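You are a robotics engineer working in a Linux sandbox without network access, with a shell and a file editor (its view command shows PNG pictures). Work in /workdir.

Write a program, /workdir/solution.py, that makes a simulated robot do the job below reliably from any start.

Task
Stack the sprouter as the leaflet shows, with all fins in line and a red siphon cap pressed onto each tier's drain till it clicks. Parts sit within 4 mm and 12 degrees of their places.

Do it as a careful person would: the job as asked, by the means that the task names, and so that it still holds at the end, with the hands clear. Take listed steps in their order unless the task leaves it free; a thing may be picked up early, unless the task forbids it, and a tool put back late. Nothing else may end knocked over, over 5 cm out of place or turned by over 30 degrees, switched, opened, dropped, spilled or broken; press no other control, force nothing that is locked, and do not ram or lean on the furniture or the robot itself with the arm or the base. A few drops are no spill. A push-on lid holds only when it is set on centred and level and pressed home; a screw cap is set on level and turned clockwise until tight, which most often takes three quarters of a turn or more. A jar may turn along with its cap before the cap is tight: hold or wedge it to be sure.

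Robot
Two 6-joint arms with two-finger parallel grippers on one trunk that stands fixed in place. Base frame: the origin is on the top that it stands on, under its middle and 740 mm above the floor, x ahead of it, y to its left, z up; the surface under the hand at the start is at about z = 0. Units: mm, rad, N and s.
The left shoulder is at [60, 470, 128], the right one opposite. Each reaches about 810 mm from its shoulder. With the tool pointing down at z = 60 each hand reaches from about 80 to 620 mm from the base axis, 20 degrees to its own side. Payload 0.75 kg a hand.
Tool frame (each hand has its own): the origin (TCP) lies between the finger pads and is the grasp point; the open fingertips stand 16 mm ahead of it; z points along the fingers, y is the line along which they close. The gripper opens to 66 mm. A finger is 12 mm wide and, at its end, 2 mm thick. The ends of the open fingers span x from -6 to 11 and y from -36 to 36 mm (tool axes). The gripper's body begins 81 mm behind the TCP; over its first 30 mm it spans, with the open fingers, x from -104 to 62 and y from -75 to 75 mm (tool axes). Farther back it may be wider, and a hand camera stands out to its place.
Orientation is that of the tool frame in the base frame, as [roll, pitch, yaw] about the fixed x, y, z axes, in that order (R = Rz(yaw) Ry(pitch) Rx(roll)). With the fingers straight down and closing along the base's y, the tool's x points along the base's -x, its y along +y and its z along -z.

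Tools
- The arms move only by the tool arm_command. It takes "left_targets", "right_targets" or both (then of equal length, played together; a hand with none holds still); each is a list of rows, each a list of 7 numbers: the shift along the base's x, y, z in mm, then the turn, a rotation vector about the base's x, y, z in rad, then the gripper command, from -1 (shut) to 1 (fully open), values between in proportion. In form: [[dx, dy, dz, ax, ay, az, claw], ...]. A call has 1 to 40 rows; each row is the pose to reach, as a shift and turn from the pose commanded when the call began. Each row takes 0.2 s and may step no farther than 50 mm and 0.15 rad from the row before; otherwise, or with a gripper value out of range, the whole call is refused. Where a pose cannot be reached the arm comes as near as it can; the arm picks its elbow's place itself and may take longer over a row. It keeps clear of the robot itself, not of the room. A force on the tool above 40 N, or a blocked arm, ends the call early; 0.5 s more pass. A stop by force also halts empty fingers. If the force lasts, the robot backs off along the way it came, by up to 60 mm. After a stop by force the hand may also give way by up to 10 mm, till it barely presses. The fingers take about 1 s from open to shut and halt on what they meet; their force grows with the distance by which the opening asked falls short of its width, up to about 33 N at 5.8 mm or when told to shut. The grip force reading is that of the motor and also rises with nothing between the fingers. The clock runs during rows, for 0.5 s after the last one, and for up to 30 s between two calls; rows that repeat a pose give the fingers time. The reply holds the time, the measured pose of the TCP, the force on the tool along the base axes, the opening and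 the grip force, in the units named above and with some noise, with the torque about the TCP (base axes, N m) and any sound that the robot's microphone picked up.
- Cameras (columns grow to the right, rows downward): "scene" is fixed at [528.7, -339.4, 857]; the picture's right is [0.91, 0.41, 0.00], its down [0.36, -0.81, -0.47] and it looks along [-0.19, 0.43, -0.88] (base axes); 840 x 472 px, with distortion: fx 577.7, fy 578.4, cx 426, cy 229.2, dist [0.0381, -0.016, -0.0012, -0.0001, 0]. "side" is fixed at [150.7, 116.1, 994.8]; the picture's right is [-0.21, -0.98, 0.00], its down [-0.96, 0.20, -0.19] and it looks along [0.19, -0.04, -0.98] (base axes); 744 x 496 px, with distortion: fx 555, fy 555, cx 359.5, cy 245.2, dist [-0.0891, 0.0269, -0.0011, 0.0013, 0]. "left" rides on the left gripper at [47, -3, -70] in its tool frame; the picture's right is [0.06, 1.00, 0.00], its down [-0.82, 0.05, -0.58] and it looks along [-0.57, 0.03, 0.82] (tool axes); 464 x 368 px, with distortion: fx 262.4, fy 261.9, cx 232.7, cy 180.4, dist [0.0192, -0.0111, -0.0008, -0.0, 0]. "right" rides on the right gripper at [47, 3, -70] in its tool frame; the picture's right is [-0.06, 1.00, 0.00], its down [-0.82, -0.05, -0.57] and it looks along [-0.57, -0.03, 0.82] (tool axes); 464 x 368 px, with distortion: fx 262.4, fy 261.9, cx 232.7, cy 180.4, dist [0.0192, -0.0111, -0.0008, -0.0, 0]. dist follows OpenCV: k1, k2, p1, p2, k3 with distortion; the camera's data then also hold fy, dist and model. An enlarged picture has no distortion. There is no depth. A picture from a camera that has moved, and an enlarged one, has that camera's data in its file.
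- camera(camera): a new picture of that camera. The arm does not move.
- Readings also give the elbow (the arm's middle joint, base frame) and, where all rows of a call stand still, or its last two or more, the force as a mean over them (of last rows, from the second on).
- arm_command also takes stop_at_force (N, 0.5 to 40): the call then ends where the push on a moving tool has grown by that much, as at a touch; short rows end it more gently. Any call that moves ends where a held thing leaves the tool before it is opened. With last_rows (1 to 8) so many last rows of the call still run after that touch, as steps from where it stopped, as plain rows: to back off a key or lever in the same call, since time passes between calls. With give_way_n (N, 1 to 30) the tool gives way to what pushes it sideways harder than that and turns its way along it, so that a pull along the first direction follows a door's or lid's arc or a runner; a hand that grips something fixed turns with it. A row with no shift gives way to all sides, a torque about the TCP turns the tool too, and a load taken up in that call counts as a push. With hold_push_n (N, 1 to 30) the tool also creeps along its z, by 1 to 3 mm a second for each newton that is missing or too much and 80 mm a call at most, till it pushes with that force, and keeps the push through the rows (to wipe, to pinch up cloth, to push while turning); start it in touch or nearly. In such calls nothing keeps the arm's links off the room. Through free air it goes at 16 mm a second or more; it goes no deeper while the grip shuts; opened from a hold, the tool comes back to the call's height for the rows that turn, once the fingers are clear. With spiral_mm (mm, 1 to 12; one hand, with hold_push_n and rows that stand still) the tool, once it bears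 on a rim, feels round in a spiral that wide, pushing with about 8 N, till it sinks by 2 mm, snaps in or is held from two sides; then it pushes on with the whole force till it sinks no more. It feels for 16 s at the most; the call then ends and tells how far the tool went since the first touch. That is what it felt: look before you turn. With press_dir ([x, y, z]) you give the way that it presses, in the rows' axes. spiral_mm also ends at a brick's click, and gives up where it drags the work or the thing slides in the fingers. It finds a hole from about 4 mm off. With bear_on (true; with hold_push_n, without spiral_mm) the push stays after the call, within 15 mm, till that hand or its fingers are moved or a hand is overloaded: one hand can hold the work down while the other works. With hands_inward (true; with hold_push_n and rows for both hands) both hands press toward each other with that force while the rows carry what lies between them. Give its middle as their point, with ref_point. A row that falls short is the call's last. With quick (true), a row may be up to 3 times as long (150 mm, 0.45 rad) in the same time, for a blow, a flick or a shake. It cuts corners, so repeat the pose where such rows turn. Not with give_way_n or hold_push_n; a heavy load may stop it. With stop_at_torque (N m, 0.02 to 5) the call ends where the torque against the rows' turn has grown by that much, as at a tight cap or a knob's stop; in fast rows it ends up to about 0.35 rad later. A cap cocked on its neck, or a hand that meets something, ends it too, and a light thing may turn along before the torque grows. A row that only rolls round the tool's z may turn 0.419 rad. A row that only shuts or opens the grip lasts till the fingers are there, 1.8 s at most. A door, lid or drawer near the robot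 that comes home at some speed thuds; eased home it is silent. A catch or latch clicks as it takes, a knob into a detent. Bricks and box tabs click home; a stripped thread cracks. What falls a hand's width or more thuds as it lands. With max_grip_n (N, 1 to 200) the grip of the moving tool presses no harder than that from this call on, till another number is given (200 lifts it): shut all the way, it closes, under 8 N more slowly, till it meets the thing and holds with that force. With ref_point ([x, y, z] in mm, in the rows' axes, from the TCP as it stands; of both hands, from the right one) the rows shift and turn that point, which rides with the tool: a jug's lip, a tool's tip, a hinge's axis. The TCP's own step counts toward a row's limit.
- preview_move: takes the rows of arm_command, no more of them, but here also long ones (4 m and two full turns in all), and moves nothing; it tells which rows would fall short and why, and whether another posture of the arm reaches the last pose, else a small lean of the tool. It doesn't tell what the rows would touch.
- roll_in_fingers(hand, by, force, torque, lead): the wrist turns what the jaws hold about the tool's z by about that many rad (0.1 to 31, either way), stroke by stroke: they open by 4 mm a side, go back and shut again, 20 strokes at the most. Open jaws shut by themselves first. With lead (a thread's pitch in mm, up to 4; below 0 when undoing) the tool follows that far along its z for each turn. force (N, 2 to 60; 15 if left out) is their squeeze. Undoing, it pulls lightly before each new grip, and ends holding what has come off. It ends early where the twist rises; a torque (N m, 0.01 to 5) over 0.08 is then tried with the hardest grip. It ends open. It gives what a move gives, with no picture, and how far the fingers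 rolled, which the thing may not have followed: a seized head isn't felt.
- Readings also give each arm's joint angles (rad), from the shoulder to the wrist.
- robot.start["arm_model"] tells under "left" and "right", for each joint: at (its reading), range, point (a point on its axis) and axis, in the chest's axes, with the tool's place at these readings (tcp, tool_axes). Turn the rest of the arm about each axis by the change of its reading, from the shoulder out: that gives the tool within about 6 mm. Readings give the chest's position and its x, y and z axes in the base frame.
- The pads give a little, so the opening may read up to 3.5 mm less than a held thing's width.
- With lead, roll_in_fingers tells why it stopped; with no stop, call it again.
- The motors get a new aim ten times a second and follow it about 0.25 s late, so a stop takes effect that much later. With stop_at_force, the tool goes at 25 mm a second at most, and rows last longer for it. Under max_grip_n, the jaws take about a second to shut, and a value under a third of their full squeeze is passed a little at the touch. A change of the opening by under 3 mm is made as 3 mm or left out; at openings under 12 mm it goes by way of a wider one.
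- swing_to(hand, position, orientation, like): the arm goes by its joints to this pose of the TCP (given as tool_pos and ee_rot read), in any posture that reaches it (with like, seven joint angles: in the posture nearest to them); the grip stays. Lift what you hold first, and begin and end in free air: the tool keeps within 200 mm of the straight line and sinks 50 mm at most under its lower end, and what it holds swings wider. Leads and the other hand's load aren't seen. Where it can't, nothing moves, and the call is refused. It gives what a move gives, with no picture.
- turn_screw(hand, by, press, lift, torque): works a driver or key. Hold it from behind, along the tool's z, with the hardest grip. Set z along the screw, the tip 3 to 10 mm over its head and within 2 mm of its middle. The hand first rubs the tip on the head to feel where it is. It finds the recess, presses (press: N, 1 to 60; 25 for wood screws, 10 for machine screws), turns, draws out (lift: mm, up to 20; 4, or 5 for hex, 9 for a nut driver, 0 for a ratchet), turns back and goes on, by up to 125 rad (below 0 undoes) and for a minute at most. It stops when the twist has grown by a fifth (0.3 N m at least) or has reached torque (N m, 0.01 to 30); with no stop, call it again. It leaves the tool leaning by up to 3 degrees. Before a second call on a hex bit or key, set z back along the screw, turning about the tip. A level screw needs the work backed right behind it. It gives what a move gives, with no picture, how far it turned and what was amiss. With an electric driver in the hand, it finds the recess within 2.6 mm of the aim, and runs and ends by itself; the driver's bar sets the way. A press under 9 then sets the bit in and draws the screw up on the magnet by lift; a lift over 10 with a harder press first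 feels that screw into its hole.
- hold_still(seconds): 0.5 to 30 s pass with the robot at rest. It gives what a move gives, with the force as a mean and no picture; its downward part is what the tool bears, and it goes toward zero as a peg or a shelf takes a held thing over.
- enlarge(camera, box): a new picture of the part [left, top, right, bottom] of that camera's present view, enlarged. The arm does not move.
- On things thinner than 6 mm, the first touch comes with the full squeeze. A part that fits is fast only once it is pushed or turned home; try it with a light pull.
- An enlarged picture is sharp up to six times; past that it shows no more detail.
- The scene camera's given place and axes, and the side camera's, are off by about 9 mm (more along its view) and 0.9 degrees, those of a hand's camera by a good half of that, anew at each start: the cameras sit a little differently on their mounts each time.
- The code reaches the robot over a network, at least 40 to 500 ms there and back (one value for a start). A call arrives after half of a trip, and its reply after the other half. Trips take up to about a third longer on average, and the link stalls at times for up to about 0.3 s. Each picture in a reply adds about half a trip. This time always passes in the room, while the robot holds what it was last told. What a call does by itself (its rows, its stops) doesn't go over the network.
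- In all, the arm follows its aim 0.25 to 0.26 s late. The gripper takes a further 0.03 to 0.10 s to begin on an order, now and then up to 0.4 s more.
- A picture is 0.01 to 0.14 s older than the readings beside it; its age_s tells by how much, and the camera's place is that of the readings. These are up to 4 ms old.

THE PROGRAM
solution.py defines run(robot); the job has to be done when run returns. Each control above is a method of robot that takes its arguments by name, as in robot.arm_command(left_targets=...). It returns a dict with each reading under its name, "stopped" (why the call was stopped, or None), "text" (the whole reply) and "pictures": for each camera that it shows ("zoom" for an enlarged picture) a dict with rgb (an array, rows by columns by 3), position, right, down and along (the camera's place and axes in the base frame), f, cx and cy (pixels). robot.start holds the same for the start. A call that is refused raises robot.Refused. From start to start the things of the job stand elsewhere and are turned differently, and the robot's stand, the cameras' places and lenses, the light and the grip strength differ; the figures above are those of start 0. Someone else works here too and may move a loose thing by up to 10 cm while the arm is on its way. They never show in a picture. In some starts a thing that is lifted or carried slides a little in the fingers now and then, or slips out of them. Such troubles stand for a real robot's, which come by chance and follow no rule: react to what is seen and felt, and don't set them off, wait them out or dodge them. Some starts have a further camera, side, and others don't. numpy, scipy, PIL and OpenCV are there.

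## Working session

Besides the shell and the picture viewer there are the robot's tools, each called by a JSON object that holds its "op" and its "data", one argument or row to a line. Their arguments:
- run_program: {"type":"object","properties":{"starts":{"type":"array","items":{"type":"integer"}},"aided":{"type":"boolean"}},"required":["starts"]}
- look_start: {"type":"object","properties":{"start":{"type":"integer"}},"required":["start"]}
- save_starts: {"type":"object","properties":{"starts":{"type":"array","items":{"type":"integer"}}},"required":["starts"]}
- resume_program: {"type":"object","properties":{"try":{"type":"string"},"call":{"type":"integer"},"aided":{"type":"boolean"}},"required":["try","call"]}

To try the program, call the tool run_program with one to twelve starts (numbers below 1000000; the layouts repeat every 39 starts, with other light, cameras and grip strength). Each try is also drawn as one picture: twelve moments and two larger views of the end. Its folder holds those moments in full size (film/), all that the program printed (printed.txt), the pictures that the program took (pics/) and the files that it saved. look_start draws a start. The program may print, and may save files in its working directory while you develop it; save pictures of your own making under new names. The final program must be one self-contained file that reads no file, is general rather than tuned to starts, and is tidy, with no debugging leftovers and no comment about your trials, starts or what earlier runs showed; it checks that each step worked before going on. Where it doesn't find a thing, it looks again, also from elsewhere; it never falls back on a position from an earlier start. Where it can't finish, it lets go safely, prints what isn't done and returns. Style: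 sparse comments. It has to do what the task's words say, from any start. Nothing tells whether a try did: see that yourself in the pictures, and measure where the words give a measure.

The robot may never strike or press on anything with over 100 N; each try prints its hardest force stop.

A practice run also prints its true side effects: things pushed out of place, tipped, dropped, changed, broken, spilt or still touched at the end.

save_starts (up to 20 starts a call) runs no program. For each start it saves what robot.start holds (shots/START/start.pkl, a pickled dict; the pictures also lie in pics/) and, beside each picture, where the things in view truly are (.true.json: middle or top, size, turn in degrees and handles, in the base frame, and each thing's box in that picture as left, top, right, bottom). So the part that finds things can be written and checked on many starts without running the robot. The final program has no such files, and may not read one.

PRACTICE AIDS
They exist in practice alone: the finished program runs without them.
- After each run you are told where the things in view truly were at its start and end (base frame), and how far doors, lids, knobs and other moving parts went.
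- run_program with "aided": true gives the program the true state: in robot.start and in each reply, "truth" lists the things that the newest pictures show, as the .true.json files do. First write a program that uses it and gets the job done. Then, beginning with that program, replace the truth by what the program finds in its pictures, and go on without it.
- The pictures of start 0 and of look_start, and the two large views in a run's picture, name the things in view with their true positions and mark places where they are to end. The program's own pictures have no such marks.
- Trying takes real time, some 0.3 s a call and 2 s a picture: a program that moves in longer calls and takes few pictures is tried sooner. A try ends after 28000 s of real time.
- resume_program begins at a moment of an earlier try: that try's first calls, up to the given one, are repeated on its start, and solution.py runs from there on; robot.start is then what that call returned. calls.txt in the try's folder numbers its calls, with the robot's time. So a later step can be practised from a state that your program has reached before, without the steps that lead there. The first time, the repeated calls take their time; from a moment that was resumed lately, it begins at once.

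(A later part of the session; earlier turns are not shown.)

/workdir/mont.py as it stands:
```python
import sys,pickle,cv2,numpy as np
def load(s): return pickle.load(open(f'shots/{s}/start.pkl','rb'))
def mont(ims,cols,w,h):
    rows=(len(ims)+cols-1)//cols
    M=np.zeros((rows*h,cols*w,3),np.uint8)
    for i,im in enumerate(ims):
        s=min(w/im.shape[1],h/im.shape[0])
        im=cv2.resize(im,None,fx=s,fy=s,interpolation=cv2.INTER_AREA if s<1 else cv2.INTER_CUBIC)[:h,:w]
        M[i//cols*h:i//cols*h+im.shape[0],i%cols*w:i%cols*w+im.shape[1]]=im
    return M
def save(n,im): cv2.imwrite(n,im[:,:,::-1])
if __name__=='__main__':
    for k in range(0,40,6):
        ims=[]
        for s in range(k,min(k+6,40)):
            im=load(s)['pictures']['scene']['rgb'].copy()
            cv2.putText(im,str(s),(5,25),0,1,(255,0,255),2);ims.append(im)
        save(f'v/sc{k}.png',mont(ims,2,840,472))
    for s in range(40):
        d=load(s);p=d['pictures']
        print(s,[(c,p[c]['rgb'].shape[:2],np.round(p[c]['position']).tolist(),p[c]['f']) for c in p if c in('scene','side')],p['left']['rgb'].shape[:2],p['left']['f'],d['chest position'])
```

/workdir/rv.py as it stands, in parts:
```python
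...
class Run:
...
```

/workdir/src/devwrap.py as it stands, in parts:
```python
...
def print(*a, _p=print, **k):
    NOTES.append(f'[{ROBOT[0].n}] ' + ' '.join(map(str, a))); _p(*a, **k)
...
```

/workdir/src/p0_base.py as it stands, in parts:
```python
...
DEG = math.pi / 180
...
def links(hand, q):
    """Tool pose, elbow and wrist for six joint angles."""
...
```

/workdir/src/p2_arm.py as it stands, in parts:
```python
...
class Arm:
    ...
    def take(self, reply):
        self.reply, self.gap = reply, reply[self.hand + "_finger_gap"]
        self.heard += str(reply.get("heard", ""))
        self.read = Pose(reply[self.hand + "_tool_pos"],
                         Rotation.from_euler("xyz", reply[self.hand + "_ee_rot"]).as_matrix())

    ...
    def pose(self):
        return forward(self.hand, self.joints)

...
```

```bash
cd /workdir && cat src/devwrap.py lib.py rv.py lv.py q4.py q1.py; ls runs | tail -30
```

```text
# ---- development only
import pickle, time, traceback
np.set_printoptions(precision=2, suppress=True, linewidth=170)
LOG = []
class Logged:
    def __init__(self, robot):
        self._r = robot; self.start = robot.start; self.Refused = robot.Refused; self.truth = robot.start.get('truth')
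        LOG.append(('start', {}, robot.start)); self.n = 0
    def __getattr__(self, name):
        def call(**kw):
            r = getattr(self._r, name)(**kw); self.n += 1
            LOG.append((name, kw, r))
            if r.get('truth') is not None: self.truth = r['truth']
            return r
        return call
def mark(tag, **kw): LOG.append(('mark', dict(kw, tag=tag), {}))
def flat(p): return None if p is None else np.r_[p.pos, p.yaw / DEG, p.tilt / DEG]
def show_truth(robot, *words):
    robot.camera(camera='scene')
    for t in robot.truth or []:
        if any(w in t['name'] for w in words): print('   T', t['name'], t['centre'], 'yaw', t.get('yaw'), 'tilt', t.get('tilt'), t.get('foot_top_z'))
def err(arm, goal): return np.r_[arm.pose.pos - goal.pos, turn_vector(arm.pose.rot @ goal.rot.T) / DEG]
NOTES = []; ROBOT = [None]
def note(*a):
    NOTES.append(f'[{ROBOT[0].n}] ' + ' '.join(str(np.round(x, 1) if isinstance(x, np.ndarray) else round(float(x), 2) if isinstance(x, (float, np.floating)) else x) for x in a))
def print(*a, _p=print, **k):
    NOTES.append(f'[{ROBOT[0].n}] ' + ' '.join(map(str, a))); _p(*a, **k)
def spy(job, arm, name):
    if job.robot.truth is None: return
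    v = arm.look()
    if name not in PARTS and job.load: arm.zoom(v, arm.pose.apply([3, 0, 12]), 25)
    job.robot.camera(camera='scene')
    held = job.load and job.load.grasp.tool.inverse()
    mark('spy', name=name, tool=(arm.pose.pos, arm.pose.rot), held=held and (held.pos, held.rot), hand=arm.hand, gap=arm.gap, offsets=arm.offsets, mount=(arm.mount.pos, arm.mount.rot), given=(arm.given_mount.pos, arm.given_mount.rot))
    word = {'green': 'wheat', 'yellow': 'lentil', 'teal': 'radish', 'lid': 'lid'}.get(name, 'cap'); where = (arm.pose @ held).pos if held else job.things[name].pos
    T = [t for t in job.robot.truth if word in t['name']]
    if T:
        t = min(T, key=lambda t: norm(np.array(t['centre']) - where)); note('   spy', name, where, 'true', t['centre'], t['yaw'], 'tilt', t['tilt'], t['foot_top_z'], 'gap', arm.gap)
_run = run
def run(robot):
    r = ROBOT[0] = Logged(robot)
    try: _run(r)
    except Exception: traceback.print_exc(file=__import__('sys').stdout)
    finally:
        print('calls', r.n); pickle.dump(LOG, open('log.pkl', 'wb')); open('notes.txt', 'w').write('\n'.join(NOTES) + '\n')
_view_of = Arm.view_of
def view_of(self, picture):
    v = _view_of(self, picture); picture['view'] = (v.pose.pos, v.pose.rot, self.gap, v.tool.pos, v.tool.rot); return v
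Arm.view_of = view_of
import glob,pickle,time,json,sys
for _f in sorted(glob.glob('/workdir/src/p[0-9]*.py')): exec(compile(open(_f).read(),_f,'exec'))
def note(*a): pass
def flat(p): return None if p is None else np.r_[p.pos, p.yaw / DEG, p.tilt / DEG]
from mont import load,mont,save
from tr import truth
np.set_printoptions(precision=2,suppress=True,linewidth=170)
NAME={'drip dish':('dish',(0,-11),-90),'wheat tier':('green',(0,-11),-90),'lentil tier':('yellow',(-6.5,0),150),'radish tier':('teal',(6.5,0),30),'sprouter lid':('lid',(0,0),0)}
def true_parts(T):
    o={}
    for t in T:
        if t['name'] in NAME:
            n,off,fin=NAME[t['name']];a=t['yaw']*DEG
            o[n]=upright(np.r_[t['centre'][:2],t['foot_top_z'][0]]-rot_z(a)@np.r_[off,0],a+fin*DEG)
    return o
def draw(view,things,scale=1):
    im=cv2.resize(np.clip(view.rgb*(.6+.4*view.open[...,None]),0,255).astype(np.uint8),None,fx=scale,fy=scale)
    for shapes,pose in things:
        for pts,pix,nr,c in outline(view,shapes,pose,90):
            for u,v in pix: cv2.circle(im,(int(round((u+.5)*scale-.5)),int(round((v+.5)*scale-.5))),1,(255,0,255) if c!='red' else (0,255,255),-1)
    return im
# replay helpers: calibrated views from a run's log
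from lib import *
class Rb: pass
def log(run): return [x for x in pickle.load(open(sorted(glob.glob(f'runs/{run}*'))[0]+'/log.pkl','rb'))]
class Run:
    def __init__(s,run):
        A=log(run);s.name=run;s.L=[x for x in A if x[0]!='mark'];rb=Rb();rb.start=s.L[0][2];s.arms={h:Arm(rb,h,Room()) for h in SHOULDER};s.cal=set()
        for t,kw,r in A:
            if t=='mark' and kw['tag']=='spy':
                a=s.arms[kw['hand']];a.offsets=kw['offsets'];a.mount=Pose(*kw['mount']);a.given_mount=Pose(*kw['given']);s.cal.add(kw['hand'])
        s.notes=open(sorted(glob.glob(f'runs/{run}*'))[0]+'/notes.txt').read().split('\n')
    def view(s,n):
        while not s.L[n][2].get('pictures'):n-=1
        t,kw,r=s.L[n];a=s.arms[kw['camera']]
        k=n
        while kw['camera']+'_finger_gap' not in s.L[k][2]:k-=1
        a.take(s.L[k][2]);v=a.view_of(next(iter(r['pictures'].values())));v.hand=kw['camera'];return v
    def truth(s,n,word):
        for k in [*range(n,0,-1),*range(n,len(s.L))]:
            T=[t for t in s.L[k][2].get('truth') or [] if word in t['name']]
            if T:return T
    def find(s,word):
        import re
        for l in s.notes:
            if word in l: yield int(l[1:l.index(']')]),[float(x) for x in re.findall(r'-?\d+\.?\d*',l[l.index(word)+len(word):])]
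# lv.py run cols w h n1 n2 ... : pictures of calls n (as numbered in notes.txt) -> v/a.png
import sys,glob,pickle
from mont import *
def log(run): return [x for x in pickle.load(open(sorted(glob.glob(f'runs/{run}*'))[0]+'/log.pkl','rb')) if x[0]!='mark']
if __name__=='__main__':
    L=log(sys.argv[1]);ims=[]
    for n in map(int,sys.argv[5:]):
        while not L[n][2].get('pictures'): n-=1
        for k,p in L[n][2]['pictures'].items():
            im=p['rgb'].copy();cv2.putText(im,f'{n} {k}',(3,14),0,.5,(255,0,255),1);ims.append(im)
    save('v/a.png',mont(ims,*map(int,sys.argv[2:5])));print(len(ims))
from rv import *
R=Run('016_start0');ims=[]
for n,v in list(R.find('inspect yellow'))+list(R.find('inspect lid'))[:2]:
    if n in (313,316,323,506,520,824,851,404,367):
        V=R.view(n);name='lid' if n>800 else 'yellow'
        p=upright([v[0],v[1],round(v[2]/68)*68],v[3]*DEG)
        im=draw(V,[(shapes_of(name),p)]);cv2.putText(im,str(n),(3,14),0,.5,(255,0,255),1);ims.append(im)
save('v/a.png',mont(ims,3,464,374))
import pickle,sys,numpy as np
L=pickle.load(open(f'runs/{sys.argv[1]}/log.pkl','rb'))
last={}
n=-1
for name,kw,r in L:
    if name=='mark': continue
    n+=1
    for t in r.get('truth') or []:
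        k=t['name']; c=np.array(t['centre'])
        if 'cap' in k: continue
        if k not in last or np.abs(c-last[k]).max()>3:
            if any(w in k for w in('tier','lid','dish')): print(n,r.get('t'),k,c,t.get('yaw'))
            last[k]=c
003_start3
004_start0
005_start0
006_start10
006_start28
006_start3
007_start3
008_start10
008_start3
009_start3
010_start3
011_start11
011_start3
012_start3
013_start3
014_start3
015_start2
016_start0
016_start1
016_start14
016_start15
016_start4
016_start5
```

```bash
cd /workdir && cat runs/016_start14/notes.txt | cut -c1-220 | tail -130
```

```text
[538]    spy cap 3 [376.5  21.8  33.4] true [373.0, 20.0, 32.0] -8.0 tilt 91 [21.0, 42.0] gap 16.8
[552] lowered cap 3 1.33 [-0.1  1.3  1.3  0.4  0.1  0.1]
[557] inspect cap 3 [377.4  24.    9. ] [-0. -1. -0.] 0.93
[557] plan cap 3 right 0.6 [377.4  17.5  20.1 -90.3 135. ] [200.    0.   12.5 150.    0. ]
[562] confirm cap 3 [ 0.1 -0.8  0. ] 0.98
[565] gripped cap 3 16.8 [ 0.4 -0.3 -0.8  0.1  0.1 -0.1]
[569]    spy cap 3 [378.1  21.4  87.3] true [375.0, 20.0, 88.0] 3.0 tilt 89 [77.0, 99.0] gap 16.8
[572] Trying again: something is in the way of the right hand.
[577]    spy cap 3 [201.5   1.5 117.8] true [199.0, 0.0, 118.0] -45.0 tilt 1 [106.0, 131.0] gap 16.8
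[584]    spy cap 3 [377.7  23.7  33.6] true [374.0, 23.0, 34.0] -1.0 tilt 90 [23.0, 45.0] gap 16.8
[595] lowered cap 3 0.11 [-0.6 -0.5  0.1 -0.2 -0.1  0.4]
[600] inspect cap 3 [376.9  23.6   9. ] [ 0. -1.  0.] 0.78
[600] plan cap 3 right 0.55 [377.   17.2  20.1 -89.2 135. ] [200.    0.   12.5 150.    0. ]
[605] confirm cap 3 [ 0.3 -0.9  0. ] 0.88
[610] gripped cap 3 16.8 [-0.3  1.6  0.7  0.1  0.   0.2]
[614]    spy cap 3 [376.6  24.1  87. ] true [373.0, 23.0, 88.0] 2.0 tilt 90 [77.0, 99.0] gap 16.8
[617] Trying again: something is in the way of the right hand.
[622]    spy cap 3 [198.9   0.7 116. ] true [196.0, -1.0, 116.0] -41.0 tilt 1 [103.0, 129.0] gap 16.8
[630]    spy cap 3 [377.3  22.4  33.3] true [373.0, 22.0, 33.0] 2.0 tilt 90 [23.0, 44.0] gap 16.8
[641] lowered cap 3 0.21 [ 0.8  0.1  0.2  0.1 -0.3 -0.1]
[646] inspect cap 3 [379.1  24.6   9. ] [ 0. -1. -0.] 0.88
[646] plan cap 3 right 0.56 [379.1  18.1  20.1 -89.7 135. ] [200.    0.   12.5 150.    0. ]
[652] confirm cap 3 [-0.3 -1.1  0. ] 0.92
[663] gripped cap 3 16.8 [ 0.2  0.1 -0.2  0.   0.2 -0.3]
[667]    spy cap 3 [379.5  26.4  89.6] true [376.0, 25.0, 90.0] 2.0 tilt 90 [79.0, 102.0] gap 16.8
[670] Trying again: something is in the way of the right hand.
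[675]    spy cap 3 [201.5  -0.7 118.2] true [199.0, -2.0, 119.0] -43.0 tilt 1 [106.0, 131.0] gap 16.8
[683]    spy cap 3 [379.   23.5  33.6] true [375.0, 23.0, 32.0] -13.0 tilt 92 [22.0, 43.0] gap 16.8
[697] lowered cap 3 2.0 [ 0.4  0.7  2.1  0.3  0.  -0.2]
[702] inspect cap 3 [379.8  26.2   9. ] [ 0. -1.  0.] 0.77
[702] plan cap 3 right 0.54 [380.   19.7  20.1 -88.3 135. ] [200.    0.   12.5 150.    0. ]
[707] confirm cap 3 [ 0.7 -0.9  0. ] 0.91
[714] gripped cap 3 16.8 [-0.7  0.4 -0.3 -0.1 -0.   0.1]
[718]    spy cap 3 [379.4  27.8  87.4] true [376.0, 26.0, 88.0] 3.0 tilt 90 [77.0, 100.0] gap 16.8
[721] Trying again: something is in the way of the right hand.
[726]    spy cap 3 [197.6  -1.6 120.3] true [195.0, -3.0, 121.0] -45.0 tilt 1 [108.0, 133.0] gap 16.8
[735]    spy cap 3 [381.   25.9  33.9] true [377.0, 24.0, 33.0] 2.0 tilt 90 [22.0, 44.0] gap 16.8
[747] lowered cap 3 -0.15 [-0.5  0.6 -0.1  0.3  0.1  0.2]
[752] inspect cap 3 [379.8  27.1   9. ] [ 0. -1.  0.] 0.79
[752] plan cap 3 right 0.54 [380.1  20.7  20.1 -87.6 135. ] [200.    0.   12.5 150.    0. ]
[757] confirm cap 3 [ 0.4 -0.9  0. ] 0.95
[761] gripped cap 3 16.8 [-0.6  1.  -0.1 -0.1 -0.   0.1]
[765]    spy cap 3 [381.1  30.2  87. ] true [378.0, 29.0, 87.0] 3.0 tilt 90 [76.0, 99.0] gap 16.8
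[768] Trying again: something is in the way of the right hand.
[773]    spy cap 3 [199.8   1.4 118.5] true [197.0, 0.0, 119.0] -43.0 tilt 1 [106.0, 132.0] gap 16.8
[780]    spy cap 3 [379.1  25.8  34. ] true [375.0, 25.0, 33.0] 1.0 tilt 90 [22.0, 44.0] gap 16.8
[793] lowered cap 3 0.65 [ 0.4  0.2  0.7  0.4 -0.  -0.1]
[798] inspect cap 3 [380.7  27.6   9. ] [ 0. -1.  0.] 0.78
[798] plan cap 3 right 0.54 [381.   21.1  20.1 -87.6 135. ] [200.    0.   12.5 150.    0. ]
[803] confirm cap 3 [ 0.3 -0.8  0. ] 0.96
[815] gripped cap 3 16.8 [ 0.7  1.5  2.2  0.4 -0.2 -0.1]
[819]    spy cap 3 [381.6  27.   88.3] true [379.0, 25.0, 89.0] 4.0 tilt 89 [78.0, 101.0] gap 16.8
[822] Trying again: something is in the way of the right hand.
[827]    spy cap 3 [199.5   1.3 119.1] true [196.0, -1.0, 120.0] -43.0 tilt 2 [107.0, 132.0] gap 16.8
[838]    spy cap 3 [381.4  28.   34.4] true [378.0, 26.0, 35.0] 5.0 tilt 89 [24.0, 45.0] gap 16.8
[849] lowered cap 3 6.47 [-1.2 -1.9  6.1 -0.5  0.1  0.2]
[854] inspect cap 3 [380.7  27.5   9. ] [ 0. -1.  0.] 0.78
[854] plan cap 3 right 0.54 [381.   21.   20.1 -87.1 135. ] [200.    0.   12.5 150.    0. ]
[859] confirm cap 3 [ 0.5 -1.1  0. ] 0.93
[870] gripped cap 3 16.8 [ 2.  -0.6  1.3  0.   0.2 -0.7]
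[874]    spy cap 3 [385.4  25.6  87.6] true [382.0, 25.0, 89.0] 4.0 tilt 89 [77.0, 101.0] gap 16.8
[877] Trying again: something is in the way of the right hand.
[882]    spy cap 3 [198.9  -1.1 120.3] true [197.0, -4.0, 120.0] -50.0 tilt 2 [107.0, 133.0] gap 16.8
[890]    spy cap 3 [382.1  26.2  33.3] true [378.0, 26.0, 34.0] 3.0 tilt 90 [22.0, 45.0] gap 16.8
[901] lowered cap 3 7.84 [-1.2 -0.8  8.  -0.1 -0.   0.5]
[906] inspect cap 3 [379.9  26.9   9. ] [ 0. -1.  0.] 0.78
[906] plan cap 3 right 0.54 [380.1  20.4  20.1 -88.  135. ] [200.    0.   12.5 150.    0. ]
[916] confirm cap 3 [ 1.  -1.1  0. ] 0.96
[925] gripped cap 3 16.8 [-1.2  0.5  0.5 -0.1  0.   0.5]
[929]    spy cap 3 [379.9  27.6  87.2] true [376.0, 27.0, 89.0] 3.0 tilt 90 [78.0, 100.0] gap 16.8
[932] Trying again: something is in the way of the right hand.
[937]    spy cap 3 [197.8  -1.9 116. ] true [195.0, -4.0, 116.0] -44.0 tilt 1 [104.0, 129.0] gap 16.8
[946]    spy cap 3 [380.4  26.1  34. ] true [377.0, 25.0, 34.0] 1.0 tilt 90 [23.0, 45.0] gap 16.8
[957] lowered cap 3 7.17 [-2.2 -1.8  8.2 -0.1  0.3  0.2]
[962] inspect cap 3 [385.1  25.9   9. ] [ 0. -1.  0.] 0.81
[962] plan cap 3 right 0.54 [385.1  19.4  20.1 -89.4 135. ] [200.    0.   12.5 150.    0. ]
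[967] confirm cap 3 [ 0.4 -1.1  0. ] 0.95
[978] gripped cap 3 16.8 [-0.1  0.   0.1 -0.1  0.3 -0.1]
[982]    spy cap 3 [387.5  27.2  87.1] true [384.0, 25.0, 88.0] 0.0 tilt 90 [76.0, 101.0] gap 16.8
[985] Trying again: something is in the way of the right hand.
[990]    spy cap 3 [199.4   1.  116.6] true [197.0, -1.0, 117.0] -78.0 tilt 1 [104.0, 130.0] gap 16.8
[996]    spy cap 3 [384.5  24.7  34.7] true [380.0, 23.0, 34.0] 0.0 tilt 90 [21.0, 47.0] gap 16.8
[1008] lowered cap 3 -0.06 [ 1.   0.3 -0.1 -0.  -0.2 -0.2]
[1013] inspect cap 3 [386.5  26.    9. ] [ 0. -1.  0.] 0.76
[1013] plan cap 3 right 0.54 [386.5  19.5  20.1 -89.7 135. ] [200.    0.   12.5 150.    0. ]
[1023] confirm cap 3 [ 0.4 -0.9  0. ] 0.97
[1032] gripped cap 3 16.8 [-0.2 -0.3 -0.  -0.1  0.2  0.2]
[1036]    spy cap 3 [387.3  27.7  86.7] true [384.0, 26.0, 88.0] 1.0 tilt 90 [75.0, 101.0] gap 16.8
[1039] Trying again: something is in the way of the right hand.
[1044]    spy cap 3 [197.9  -0.5 115.7] true [195.0, -2.0, 116.0] -78.0 tilt 1 [104.0, 129.0] gap 16.8
[1052]    spy cap 3 [386.   25.4  32.9] true [382.0, 24.0, 32.0] 0.0 tilt 90 [20.0, 45.0] gap 16.8
[1066] lowered cap 3 0.6 [ 1.2 -0.5  0.7  0.1 -0.1 -0. ]
[1071] inspect cap 3 [389.5  25.5   9. ] [ 0. -1.  0.] 0.75
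[1071] plan cap 3 right 0.53 [389.5  19.   20.1 -89.9 135. ] [200.    0.   12.5 150.    0. ]
[1077] confirm cap 3 [ 0.1 -0.9  0. ] 0.92
[1085] gripped cap 3 16.8 [ 1.  -0.3 -0.2  0.1  0.3 -0.3]
[1089]    spy cap 3 [390.   24.1  89.5] true [387.0, 22.0, 90.0] 1.0 tilt 88 [78.0, 103.0] gap 16.8
[1092] Trying again: something is in the way of the right hand.
[1097]    spy cap 3 [199.1   0.3 120.7] true [196.0, -2.0, 121.0] -84.0 tilt 2 [109.0, 134.0] gap 16.8
[1103]    spy cap 3 [389.   24.7  34.9] true [385.0, 23.0, 35.0] 2.0 tilt 88 [21.0, 48.0] gap 16.8
[1114] lowered cap 3 -0.27 [-0.3  1.  -0.3  0.4  0.2 -0.2]
[1119] inspect cap 3 [389.1  26.1   9. ] [ 0. -1.  0.] 0.79
[1119] plan cap 3 right 0.53 [389.1  19.6  20.1 -89.6 135. ] [200.    0.   12.5 150.    0. ]
[1128] confirm cap 3 [ 0.3 -1.2  0. ] 0.95
[1135] gripped cap 3 16.8 [-1.  -0.2 -0.4 -0.2  0.   0.4]
[1139]    spy cap 3 [389.8  26.5  85.9] true [387.0, 25.0, 87.0] 1.0 tilt 89 [74.0, 100.0] gap 16.8
[1142] Trying again: something is in the way of the right hand.
[1147]    spy cap 3 [200.8   3.5 119.1] true [199.0, 2.0, 119.0] -72.0 tilt 0 [107.0, 132.0] gap 16.5
[1157]    spy cap 3 [388.9  25.8  33.9] true [385.0, 24.0, 34.0] -1.0 tilt 91 [21.0, 47.0] gap 16.5
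[1168] lowered cap 3 -0.02 [ 0.1 -0.2 -0.   0.1 -0.   0.1]
[1173] inspect cap 3 [391.1  27.    9. ] [ 0. -1.  0.] 0.76
[1173] plan cap 3 right 0.53 [391.1  20.5  20.1 -89.9 135. ] [200.    0.   12.5 150.    0. ]
[1178] confirm cap 3 [ 0.2 -1.1  0. ] 0.89
[1186] gripped cap 3 16.8 [-0.7  1.5  1.2  0.2 -0.7  0.6]
[1190]    spy cap 3 [389.6  28.   89.1] true [386.0, 26.0, 90.0] 2.0 tilt 89 [77.0, 103.0] gap 16.8
[1193] Trying again: something is in the way of the right hand.
[1198]    spy cap 3 [198.6   0.4 115.8] true [195.0, -1.0, 116.0] -79.0 tilt 2 [103.0, 129.0] gap 16.8
[1206]    spy cap 3 [391.7  25.8  32.8] true [388.0, 24.0, 33.0] 2.0 tilt 89 [20.0, 46.0] gap 16.8
[1221] lowered cap 3 0.58 [-0.1  2.1  0.7  0.2 -0.1  0.2]
[1226] inspect cap 3 [391.7  29.4   9. ] [ 0. -1.  0.] 0.8
[1226] plan cap 3 right 0.53 [391.8  22.9  20.1 -89.  135. ] [200.    0.   12.5 150.    0. ]
[1234] confirm cap 3 [ 0.4 -1.5  0. ] 0.96
[1246] gripped cap 3 16.8 [ 1.1  0.3  2.2  0.2  0.  -0.2]
[1250]    spy cap 3 [393.2  28.8  88.5] true [390.0, 28.0, 90.0] 2.0 tilt 89 [77.0, 102.0] gap 16.8
[1253] Trying again: something is in the way of the right hand.
[1258]    spy cap 3 [196.3   0.8 117.7] true [194.0, -1.0, 118.0] -87.0 tilt 2 [105.0, 130.0] gap 16.8
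[1265]    spy cap 3 [391.9  27.1  33.1] true [387.0, 26.0, 33.0] 2.0 tilt 89 [20.0, 45.0] gap 16.8
[1277] lowered cap 3 5.3 [-1.5 -1.3  2.6 -0.5  0.3  0.2]
[1279] Stopped, since a step keeps failing. Not done: cap teal, stack lid
[1283] calls 1283
```

```bash
cd /workdir && cat > q5.py <<'E'
from rv import *
R=Run(sys.argv[1]);h=sys.argv[2]
for n in range(int(sys.argv[3]),int(sys.argv[4])+1):
    t,kw,r=R.L[n]
    if h+'_tool_pos' not in r: print(n,t);continue
    a=R.arms[h];a.take(r);rows=kw.get(h+'_targets')
    print(n,t,rows and len(rows),rows and np.array(rows[-1]),'t',r['t'],'\n     pos',a.pose.pos,'q',a.joints/DEG,'J',np.array(r[h+'_joint angles'])/DEG,'F',r[h+'_force'],r['stopped'],[k for k in r if 'reach' in k])
E
python3 q5.py 016_start14 right 565 578
```

```text
565 arm_command 3 [ 0.  0.  0.  0.  0.  0. -1.] t 1022.5 
     pos [377.98  16.41  19.33] q [ 47.3   36.11  89.5   60.65  33.51 -88.97] J [ 46.93  36.61   0.    89.32  60.62  35.52 -92.3 ] F [2.4, 2.0, 2.8] None []
566 arm_command 5 [ 3.59  1.3  94.47  0.01 -0.02 -0.01 -1.  ] t 1024.6 
     pos [378.22  14.82  97.77] q [ 47.2   28.62  85.35  47.01  41.01 -72.12] J [ 46.7   29.11   0.    85.08  46.98  42.97 -75.57] F [0.1, -0.1, -5.2] None []
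567 camera
568 enlarge
569 camera
570 arm_command 18 [ 57.9  -70.49  69.74  -0.12   1.07  -1.16  -1.  ] t 1031.8 
     pos [443.61 -52.81 190.85] q [37.21 25.12 70.39 34.42 62.59 26.76] J [36.78 25.61  0.   70.3  34.49 64.52 23.32] F [-0.1, -1.1, 1.5] None []
571 arm_command 11 [-231.1    48.14  -70.08   -0.5     0.87   -0.2    -1.  ] t 1035.0 
     pos [211.44  -4.25 113.24] q [55.95 30.69 78.03 43.22 81.48 74.34] J [55.52 31.11  0.   77.92 43.32 83.31 70.82] F [-1.8, -2.3, 0.9] None []
572 arm_command 4 [  0.19  -1.79 -68.43   0.05   0.01  -0.04  -1.  ] t 1036.9 
     pos [214.38   7.64  82.56] q [55.32 31.97 83.81 49.51 72.35 63.18] J [54.89 32.49  0.   83.59 49.62 74.31 59.59] F [1.6, -2.9, 29.5] None []
573 arm_command 2 [ 0.  0.  0.  0.  0.  0. -1.] t 1038.4 
     pos [214.79   7.93  82.27] q [55.31 31.94 83.9  49.55 72.11 62.91] J [54.89 32.49  0.   83.71 49.62 74.08 59.42] F [-0.4, -2.5, 28.1] None []
574 arm_command 5 [ 2.45  1.36 93.46  0.01 -0.02  0.   -1.  ] t 1040.5 
     pos [210.47  -3.64 124.53] q [55.46 28.56 80.22 45.6  79.77 73.51] J [55.   28.99  0.   80.1  45.72 81.82 70.02] F [-0.6, 0.3, -4.9] None []
575 camera
576 enlarge
577 camera
578 arm_command 18 [ 320.19 -101.65   97.43    0.53   -1.47    0.63   -1.  ] t 1047.7 
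     pos [ 533.76 -106.93  240.31] q [ 28.44  22.59  69.57  36.67  51.68 -16.4 ] J [ 28.02  23.09   0.    69.39  36.61  53.69 -19.82] F [-0.1, 0.2, 3.1] None []
```

```bash
cd /workdir && cat > q6.py <<'E'
from rv import *
R=Run('016_start14');a=R.arms['right'];a.take(R.L[573][2]);print(links('right',a.joints)[1:],a.pose.rot)
for t in R.L[577][2]['truth']: print(t['name'],t['centre'],t.get('size'),t.get('yaw'),t.get('foot_top_z'))
E
python3 q6.py; python3 lv.py 016_start14 2 840 472 577 575; grep -n "placed\|leaflet" runs/016_start14/notes.txt; head -c 6000 runs/016_start14/notes.txt | tail -c 1500; sed -n 75,112p runs/016_start14/notes.txt | cut -c1-200
```

```text
(array([ 179.31, -297.61,  350.82]), array([332.95, -75.6 , 220.04])) [[-0.64  0.49 -0.59]
 [ 0.28  0.86  0.42]
 [ 0.72  0.1  -0.69]]
drip dish [264.0, 94.0, 20.0] [128.0, 150.0, 40.0] -92.0 [0.0, 40.0]
wheat tier [264.0, 94.0, 54.0] [127.0, 149.0, 42.0] -89.0 [33.0, 75.0]
lentil tier [269.0, 90.0, 89.0] [140.0, 127.0, 42.0] 34.0 [68.0, 110.0]
radish tier [269.0, 95.0, 124.0] [140.0, 127.0, 42.0] 152.0 [103.0, 145.0]
sprouter lid [488.0, 12.0, 17.0] [128.0, 128.0, 34.0] -86.0 [0.0, 34.0]
siphon cap [257.0, 119.0, 88.0] [18.0, 18.0, 25.0] -161.0 [75.0, 100.0]
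siphon cap [199.0, 0.0, 118.0] [18.0, 18.0, 25.0] -45.0 [106.0, 131.0]
siphon cap [306.0, 95.0, 53.0] [18.0, 18.0, 25.0] -175.0 [40.0, 65.0]
apple wedge [253.0, -252.0, 18.0] [53.0, 41.0, 28.0] -68.0 [4.0, 32.0]
pineapple cube [319.0, -255.0, 25.0] [37.0, 43.0, 41.0] -89.0 [4.0, 45.0]
carrot stub [381.0, -254.0, 19.0] [46.0, 33.0, 30.0] -89.0 [4.0, 34.0]
shot cap [258.0, 695.0, 8.0] [32.0, 32.0, 16.0] 90.0 [0.0, 16.0]
apple wedge [253.0, -326.0, 18.0] [53.0, 41.0, 28.0] -108.0 [4.0, 32.0]
shot cap [190.0, 695.0, 8.0] [32.0, 32.0, 16.0] 90.0 [0.0, 16.0]
shot cap [326.0, 695.0, 8.0] [32.0, 32.0, 16.0] 90.0 [0.0, 16.0]
pineapple cube [318.0, -326.0, 25.0] [37.0, 43.0, 41.0] -66.0 [4.0, 45.0]
2
4:[49] leaflet [576. 103.   0.   0.   0.] 0.58
18:[104] placed green [ 0.9  0.8 -0.8  0.2  0.4]
63:[304] placed yellow [ 0.2  1.8  0.2 -0.4  0.3]
99:[447] placed teal [ 0.1  1.1 -0.1  0.1  0.4]
0.4]
[328]    spy cap 1 [ 480.2 -106.3   85.3] true [475.0, -108.0, 86.0] 40.0 tilt 90 [76.0, 96.0] gap 16.5
[336]    spy cap 1 [400.9 100.1  38. ] true [398.0, 97.0, 40.0] -84.0 tilt 0 [27.0, 52.0] gap 16.5
[347] lowered cap 1 -0.78 [-0.7 -0.9 -0.8 -0.3  0.3  0.1]
[355]       end 1.04
[355] inspect cap 1 [400.1  97.7  12.5] [-0.  0.  1.] 0.98
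[358] inspect yellow [ 278.1   92.6   68.4 -179.3    1.9] 0.91 0.65
[358] plan cap 1 left 0.26 [ 402.8   99.6   26.2 -145.   180. ] [262.3 119.2  88.  -44.3   0. ]
[364] confirm cap 1 [-0.3 -0.2  0. ] 0.91
[367] gripped cap 1 16.8 [-1.   0.5 -2.2  0.1 -0.1  0.2]
[371]    spy cap 1 [400.   98.   90.2] true [395.0, 95.0, 91.0] -85.0 tilt 1 [79.0, 104.0] gap 16.8
[379]    spy cap 1 [262.4 118.8 132.6] true [258.0, 116.0, 133.0] -163.0 tilt 0 [120.0, 145.0] gap 16.8
[381] bore [-0.8  0.5  0. ]
[396] lowered cap 1 0.71 [ 0.6 -0.3  0.8 -0.6 -0.1 -0.2]
[397]       press 6 0.1 [-2.5, 3.5, 6.2] 
[398]       press 10 0.1 [1.8, -4.0, 13.6] 
[399]       press 14 0.21 [-0.7, -0.4, 14.2] 
[400]       press 18 0.21 [1.7, -3.1, 18.0] 
[401]       press 22 0.31 [1.1, -1.9, 19.5] 
[402]       press 26 0.42 [1.0, -4.1, 24.9] 
[403]       press 30 1.41 [0.1, -3.0, 24.7] snap
[408]    spy cap 1 [261.5 119.7  88. ] true [257.0, 119.0, 88.0] -162.0 tilt 0 [75.0, 100.0] gap 31.6
[411] inspect teal [180.2 286.9  -0.3 -89.7   0.7] 0.98 0.98
[414] inspect yellow [ 278.6   95.1   68.2 -178.     2. ] 0.89 0.94
[414] plan teal left 0.34 [ 214.3  234.3   32.7 -149.9 [358] plan cap 1 left 0.26 [ 402.8   99.6   26.2 -145.   180. ] [262.3 119.2  88.  -44.3   0. ]
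[364] confirm cap 1 [-0.3 -0.2  0. ] 0.91
[367] gripped cap 1 16.8 [-1.   0.5 -2.2  0.1 -0.1  0.2]
[371]    spy cap 1 [400.   98.   90.2] true [395.0, 95.0, 91.0] -85.0 tilt 1 [79.0, 104.0] gap 16.8
[379]    spy cap 1 [262.4 118.8 132.6] true [258.0, 116.0, 133.0] -163.0 tilt 0 [120.0, 145.0] gap 16.8
[381] bore [-0.8  0.5  0. ]
[396] lowered cap 1 0.71 [ 0.6 -0.3  0.8 -0.6 -0.1 -0.2]
[397]       press 6 0.1 [-2.5, 3.5, 6.2] 
[398]       press 10 0.1 [1.8, -4.0, 13.6] 
[399]       press 14 0.21 [-0.7, -0.4, 14.2] 
[400]       press 18 0.21 [1.7, -3.1, 18.0] 
[401]       press 22 0.31 [1.1, -1.9, 19.5] 
[402]       press 26 0.42 [1.0, -4.1, 24.9] 
[403]       press 30 1.41 [0.1, -3.0, 24.7] snap
[408]    spy cap 1 [261.5 119.7  88. ] true [257.0, 119.0, 88.0] -162.0 tilt 0 [75.0, 100.0] gap 31.6
[411] inspect teal [180.2 286.9  -0.3 -89.7   0.7] 0.98 0.98
[414] inspect yellow [ 278.6   95.1   68.2 -178.     2. ] 0.89 0.94
[414] plan teal left 0.34 [ 214.3  234.3   32.7 -149.9  180. ] [ 278.6   95.1  103.  -178.     0. ]
[419] confirm teal [-0.4  0.  -0.1] 0.75
[423] gripped teal 1.7 [ 0.1  0.6 -0.2 -0.  -0.2  0.2]
[426]    spy teal [179.6 287.2  59.4] true [173.0, 279.0, 80.0] -120.0 tilt 0 [59.0, 102.0] gap 1.7
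[430]    spy teal [279.2  97.2 130.1] true [269.0, 97.0, 147.0] 153.0 tilt 2 [123.0, 170.0] gap 1.7
[442] lowered teal 4.49 [-0.9 -0.6  4.5 -0.6 -0.4 -0.4]
[447] inspect teal [ 278.5   94.   102.9 -177.9    0.4] 0.97 0.62
[447] placed teal [ 0.1  1.1 -0.1  0.1  0.4]
[449]    spy teal [278.4  93.9 103. ] true [268.0, 95.0, 124.0] 152.0 tilt 0 [103.0, 145.0] gap 65.8
[453] inspect cap 3 [ 599.8 -149.6    9. ] [-0.9 -0.4 -0. ] 0.96
[453] plan cap 3 right 3.28 [ 597.4 -150.7   22.3 -155.4  160. ] [375.  25.   9. -90.  90.]
[463] confirm cap 3 [ 0.2 -0.9  0. ] 0.63
[471] gripped cap 3 16.2 [ 0.4  0.4  0.4 -0.1 -0.   0.1]
[475]    spy cap 3 [ 600.6 -148.3   86. ] true [594.0, -153.0, 87.0] -35.0 tilt 89 [78.0, 97.0] gap 16.2
[481]    spy cap 3 [374.5  25.   34.5] true [371.0, 21.0, 36.0] -12.0 tilt 90 [27.0, 45.0] gap 16.2
[494] lowered cap 3 -2.3 [-0.9 -0.9 -2.3 -0.  -0.1 -0.1]
[498] moved teal [272.5 104.6 103.   57.    0. ]
[499] inspect cap 3 [376.1  22.4   9. ] [ 0. -1.  0.] 0.73
[499] plan cap 3 right 0.57 [376.2  15.9  20.1 -89.4 135. ] [200.    0.   12.5 150.    0. ]
[505] confirm cap 3 [ 0.4 -1.1  0. ] 0.89
[516] gripped cap 3 16.8 [ 0.5 -0.1  0.7  0.2  0.  -0.6]
```

```bash
cd /workdir; grep -v "press \|spy cap" runs/016_start15/notes.txt | cut -c1-170 | sed -n 1,105p
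```

```text
[26] calibrated right 9 [-1.4 -0.3  0.3  1.2  2.6 -4.6] ['dish', 'green', 'lid', 'yellow']
[47] calibrated left 9 [-0.6 -0.1  0.2  0.9  1.4 -1.7] ['yellow', 'teal', 'dish', 'green', 'lid']
[47] tied [0.7 0.2] [-0.   0.7 -0.7  0.1  0.1  0.2  2.9 -0.1]
[47] leaflet [566.  49.   0.   0.   0.] 0.56
[47] cap spot [ 462.1 -185.8    9. ] 6
[47] cap spot [427.6 371.2   9. ] 5
[47] cap spot [ 524.6 -104.4    9. ] 4
[53] inspect green [ 299.3 -136.4    0.2  -82.6    0.4] 0.99 1.0
[56] inspect dish [284.8  58.6  -1.   -6.9   1. ] 0.92 1.0
[56] plan green right 0.28 [ 264.1  -84.7   32.7 -142.6  180. ] [285.1  58.   33.   -7.7   0. ]
[60] confirm green [ 0.   0.1 -0. ] 0.97
[66] gripped green 1.6 [-0.1 -0.5 -0.8 -0.1 -0.1 -0. ]
[69]    spy green [ 299.  -136.3   59.4] true [308.0, -147.0, 78.0] 8.0 tilt 1 [56.0, 100.0] gap 1.6
[73]    spy green [285.5  57.5  63.1] true [304.0, 55.0, 81.0] 83.0 tilt 3 [56.0, 106.0] gap 1.6
[87] lowered green 2.69 [-0.6 -0.7  2.6  0.  -0.2  0.1]
[92] inspect green [285.5  57.7  33.2  -8.    0.2] 0.97 1.0
[92] placed green [ 0.4 -0.2  0.2 -0.3  0.2]
[94]    spy green [285.5  57.7  33. ] true [303.0, 55.0, 54.0] 83.0 tilt 0 [33.0, 75.0] gap 66.0
[97] inspect cap 1 [ 460.9 -185.7    9. ] [-0.9 -0.4 -0. ] 0.93
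[97] plan cap 1 right 0.09 [ 463.9 -184.5   20.7 -158.7  180. ] [ 325.  -75.    9. -150.   90.]
[102] confirm cap 1 [ 0.3 -0.2 -0. ] 0.85
[105] gripped cap 1 16.4 [-0.1 -0.6 -1.8  0.1  0.1  0.2]
[125] lowered cap 1 -0.12 [ 1.  -0.8 -0.1 -0.3 -0.   0.2]
[130] inspect cap 1 [325.2 -73.4   9. ] [-0.9 -0.5 -0. ] 0.93
[130] plan cap 1 right 1.88 [ 319.6  -76.7   20.1 -149.   135. ] [225.  -25.   12.5 120.    0. ]
[138] confirm cap 1 [-0.3 -0.1  0. ] 0.77
[146] gripped cap 1 16.8 [ 0.4  1.2  0.1  0.2 -0.2  0.4]
[168] lowered cap 1 -0.17 [ 0.6 -0.3 -0.2  0.1 -0.  -0.1]
[173]       end 1.06
[173] inspect cap 1 [226.6 -25.2  12.5] [-0.  0.  1.] 0.99
[178] inspect green [285.8  56.2  32.9  -7.9   0.1] 0.96 0.85
[178] plan cap 1 left 0.17 [ 229.1  -23.1   26.2 -139.7  180. ] [255.1  60.5  53.    7.1   0. ]
[183] confirm cap 1 [ 0.  -0.9 -0. ] 0.95
[197] gripped cap 1 16.4 [-1.   2.7 -1.2  0.5  0.3  0.1]
[209] bore [-0.   0.2  0. ]
[224] lowered cap 1 0.29 [ 0.2 -0.1  0.4 -0.  -0.   0.1]
[237] inspect yellow [472.3 262.6   1.1 150.6   0.8] 0.88 0.98
[240] inspect green [286.   57.   33.   -8.2   0.6] 0.93 0.98
[240] plan yellow left 0.42 [528.3 291.1  32.7 120.  180. ] [285.9  57.2  68.   -8.2   0. ]
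[244] confirm yellow [0.2 0.2 0. ] 0.79
[258] gripped yellow 1.6 [ 1.6  0.  -0.5 -0.1 -0.4 -0. ]
[261]    spy yellow [473.8 264.4  58.9] true [474.0, 265.0, 80.0] 0.0 tilt 1 [58.0, 102.0] gap 1.6
[267]    spy yellow [286.1  59.4 106.7] true [299.0, 61.0, 127.0] -157.0 tilt 4 [100.0, 155.0] gap 1.6
[278] lowered yellow -0.02 [ 0.4  0.2 -0.   0.2 -0.1 -0.2]
[283] inspect yellow [286.1  57.4  67.9  -7.8   0.5] 0.7 0.7
[283] placed yellow [ 0.1  0.3 -0.1  0.4  0.5]
[285]    spy yellow [286.3  57.3  68. ] true [299.0, 60.0, 89.0] -158.0 tilt 0 [68.0, 110.0] gap 66.0
[288] inspect cap 2 [427.6 371.6   9. ] [ 0.7 -0.7 -0. ] 0.88
[288] plan cap 2 left 0.83 [432.4 367.3  20.1 -41.6 135. ] [ 425.   125.    12.5 -120.     0. ]
[296] confirm cap 2 [ 0.7  0.1 -0. ] 0.55
[299] gripped cap 2 16.6 [-0.2 -0.3 -0.  -0.3 -0.2  0.2]
[327] lowered cap 2 0.73 [-0.2 -0.3  0.7 -0.6  0.1 -0.1]
[332]       end 1.09
[332] inspect cap 2 [424.8 124.6  12.5] [-0. -0.  1.] 0.97
[335] inspect yellow [286.8  56.9  68.2  -8.2   0.5] 0.95 0.93
[335] plan cap 2 left 0.09 [426.3 121.7  26.2 117.8 180. ] [298.2  28.3  88.  111.9   0. ]
[341] confirm cap 2 [-0.2 -0.2  0. ] 0.97
[352] gripped cap 2 16.8 [ 0.2 -1.4  1.8 -0.1 -0.1  0. ]
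[365] bore [-0.2  0.2  0. ]
[378] lowered cap 2 -0.17 [ 0.3 -0.  -0.2 -0.1 -0.1 -0. ]
[394]       end 1.2
[394] inspect cap 2 [298.   29.2  84.5] [-0.  0.  1.] 0.27
[398]       end 1.18
[398] inspect cap 2 [296.4  30.2  84.5] [0. 0. 1.] 0.61
[405] confirm cap 2 [0.4 0.6 0. ] 0.97
[418] pushing 0.44 [-1.9  0.8  0.5  0.2 -0.   0.3]
[433] inspect teal [200.3 299.8  -0.   30.1   0.8] 0.98 0.96
[436] inspect yellow [284.7  59.4  68.2  -7.9   0.6] 0.8 0.38
[436] plan teal left 0.28 [140.9 280.5  32.7 105.3 180. ] [284.9  59.5 103.   -7.7   0. ]
[439] confirm teal [-0.4 -0.1 -0.1] 1.0
[444] gripped teal 1.6 [-0.  -0.6  0.8  0.1 -0.2 -0.4]
[447]    spy teal [199.5 300.2  60.7] true [212.0, 300.0, 81.0] 0.0 tilt 0 [60.0, 103.0] gap 1.6
[451]    spy teal [285.5  58.3 127.3] true [297.0, 54.0, 148.0] -37.0 tilt 1 [125.0, 171.0] gap 1.6
[459] lowered teal -0.27 [ 0.5  0.2 -0.3 -0.3 -0.2  0. ]
[464] inspect teal [284.9  58.9 102.6  -8.2   0.3] 0.95 0.61
[464] placed teal [ 0.  -0.6 -0.4 -0.5  0.3]
[466]    spy teal [285.  59. 103.] true [296.0, 55.0, 124.0] -38.0 tilt 0 [103.0, 145.0] gap 66.0
[472] inspect cap 3 [ 525.7 -104.1    9. ] [ 0.6  0.8 -0. ] 0.92
[472] plan cap 3 right 1.63 [ 520.3 -111.    20.1   51.9  160. ] [ 275. -150.    9.  120.   90.]
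[478] confirm cap 3 [-0.8 -0.4 -0. ] 0.9
[484] gripped cap 3 16.2 [ 0.9  0.6 -0.   0.  -0.2 -0.1]
[507] lowered cap 3 -0.24 [-1.  -0.4 -0.2 -0.   0.   0.1]
[512] inspect cap 3 [ 276.6 -150.2    9. ] [-0.5  0.9 -0. ] 0.87
[512] plan cap 3 right 1.21 [ 273.5 -144.5   20.1  119.5  135. ] [225.  -25.   12.5 120.    0. ]
[517] confirm cap 3 [-0.8  1.5 -0. ] 0.72
[521] gripped cap 3 16.8 [ 0.2  1.  -0.1  0.1 -0.2  0.3]
[549] lowered cap 3 0.92 [-0.   2.7  0.9  0.4 -0.  -0. ]
[555]       end 1.08
[555] inspect cap 3 [225.5 -20.9  12.5] [-0. -0.  1.] 0.89
[558] inspect teal [284.9  60.  103.3  -8.1   0.3] 0.98 1.0
[558] plan cap 3 right 2.63 [219.3 -25.   23.4  33.8 156. ] [304.2  84.3 123.   36.8   0. ]
[567] confirm cap 3 [-0.7 -0.5  0. ] 0.96
[576] gripped cap 3 16.4 [ 0.5 -0.7  0.2 -0.2 -0.1 -0.1]
[593] bore None
[593] Trying again: the drain is not to be seen.
[611] lowered cap 3 -0.09 [ 0.4  0.6 -0.1  0.   0.1 -0.2]
[617]       end 1.06
[617] inspect cap 3 [225.6 -20.3  12.5] [-0. -0.  1.] 0.83
[620] inspect teal [284.8  60.  103.2  -8.1   0.2] 1.0 0.99
[620] plan cap 3 right 2.63 [218.7 -23.   23.4  21.  156. ] [304.   84.4 123.   36.8   0. ]
[627] confirm cap 3 [-0.3 -0.7  0. ] 1.0
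[630] gripped cap 3 16.8 [-0.1 -0.8 -0.3 -0.2  0.5 -0.3]
[642] bore None
[642] Trying again: the drain is not to be seen.
[657] lowered cap 3 -0.11 [-0.1  0.6 -0.1  0.1 -0.1  0.1]
```

```bash
cd /workdir && grep -n "bore\|Trying\|moved\|Stopped" runs/016_start15/notes.txt | cut -c1-150 | tail -32; python3 lv.py 016_start15 3 464 374 593 592 558 365 209 642
```

```text
134:[593] bore None
135:[593] Trying again: the drain is not to be seen.
147:[642] bore None
148:[642] Trying again: the drain is not to be seen.
160:[689] bore None
161:[689] Trying again: the drain is not to be seen.
173:[751] bore None
174:[751] Trying again: the drain is not to be seen.
186:[807] bore None
187:[807] Trying again: the drain is not to be seen.
199:[872] bore None
200:[872] Trying again: the drain is not to be seen.
212:[927] bore None
213:[927] Trying again: the drain is not to be seen.
225:[985] bore None
226:[985] Trying again: the drain is not to be seen.
230:[1013] moved teal [247.   72.4 103.  -48.    0. ]
239:[1046] bore None
240:[1046] Trying again: the drain is not to be seen.
244:[1071] moved teal [280.   48.8 103.    0.    0. ]
253:[1098] bore None
254:[1098] Trying again: the drain is not to be seen.
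258:[1125] moved teal [297.1  25.9 103.   -0.    0. ]
267:[1156] bore None
268:[1156] Trying again: the drain is not to be seen.
272:[1188] moved teal [308.5  20.2 103.  123.    0. ]
281:[1222] bore None
282:[1222] Trying again: the drain is not to be seen.
294:[1287] bore None
295:[1287] Trying again: the drain is not to be seen.
306:[1338] Trying again: the right arm cannot go straight there.
307:[1341] Stopped, since a step keeps failing. Not done: cap teal, stack lid
6
```

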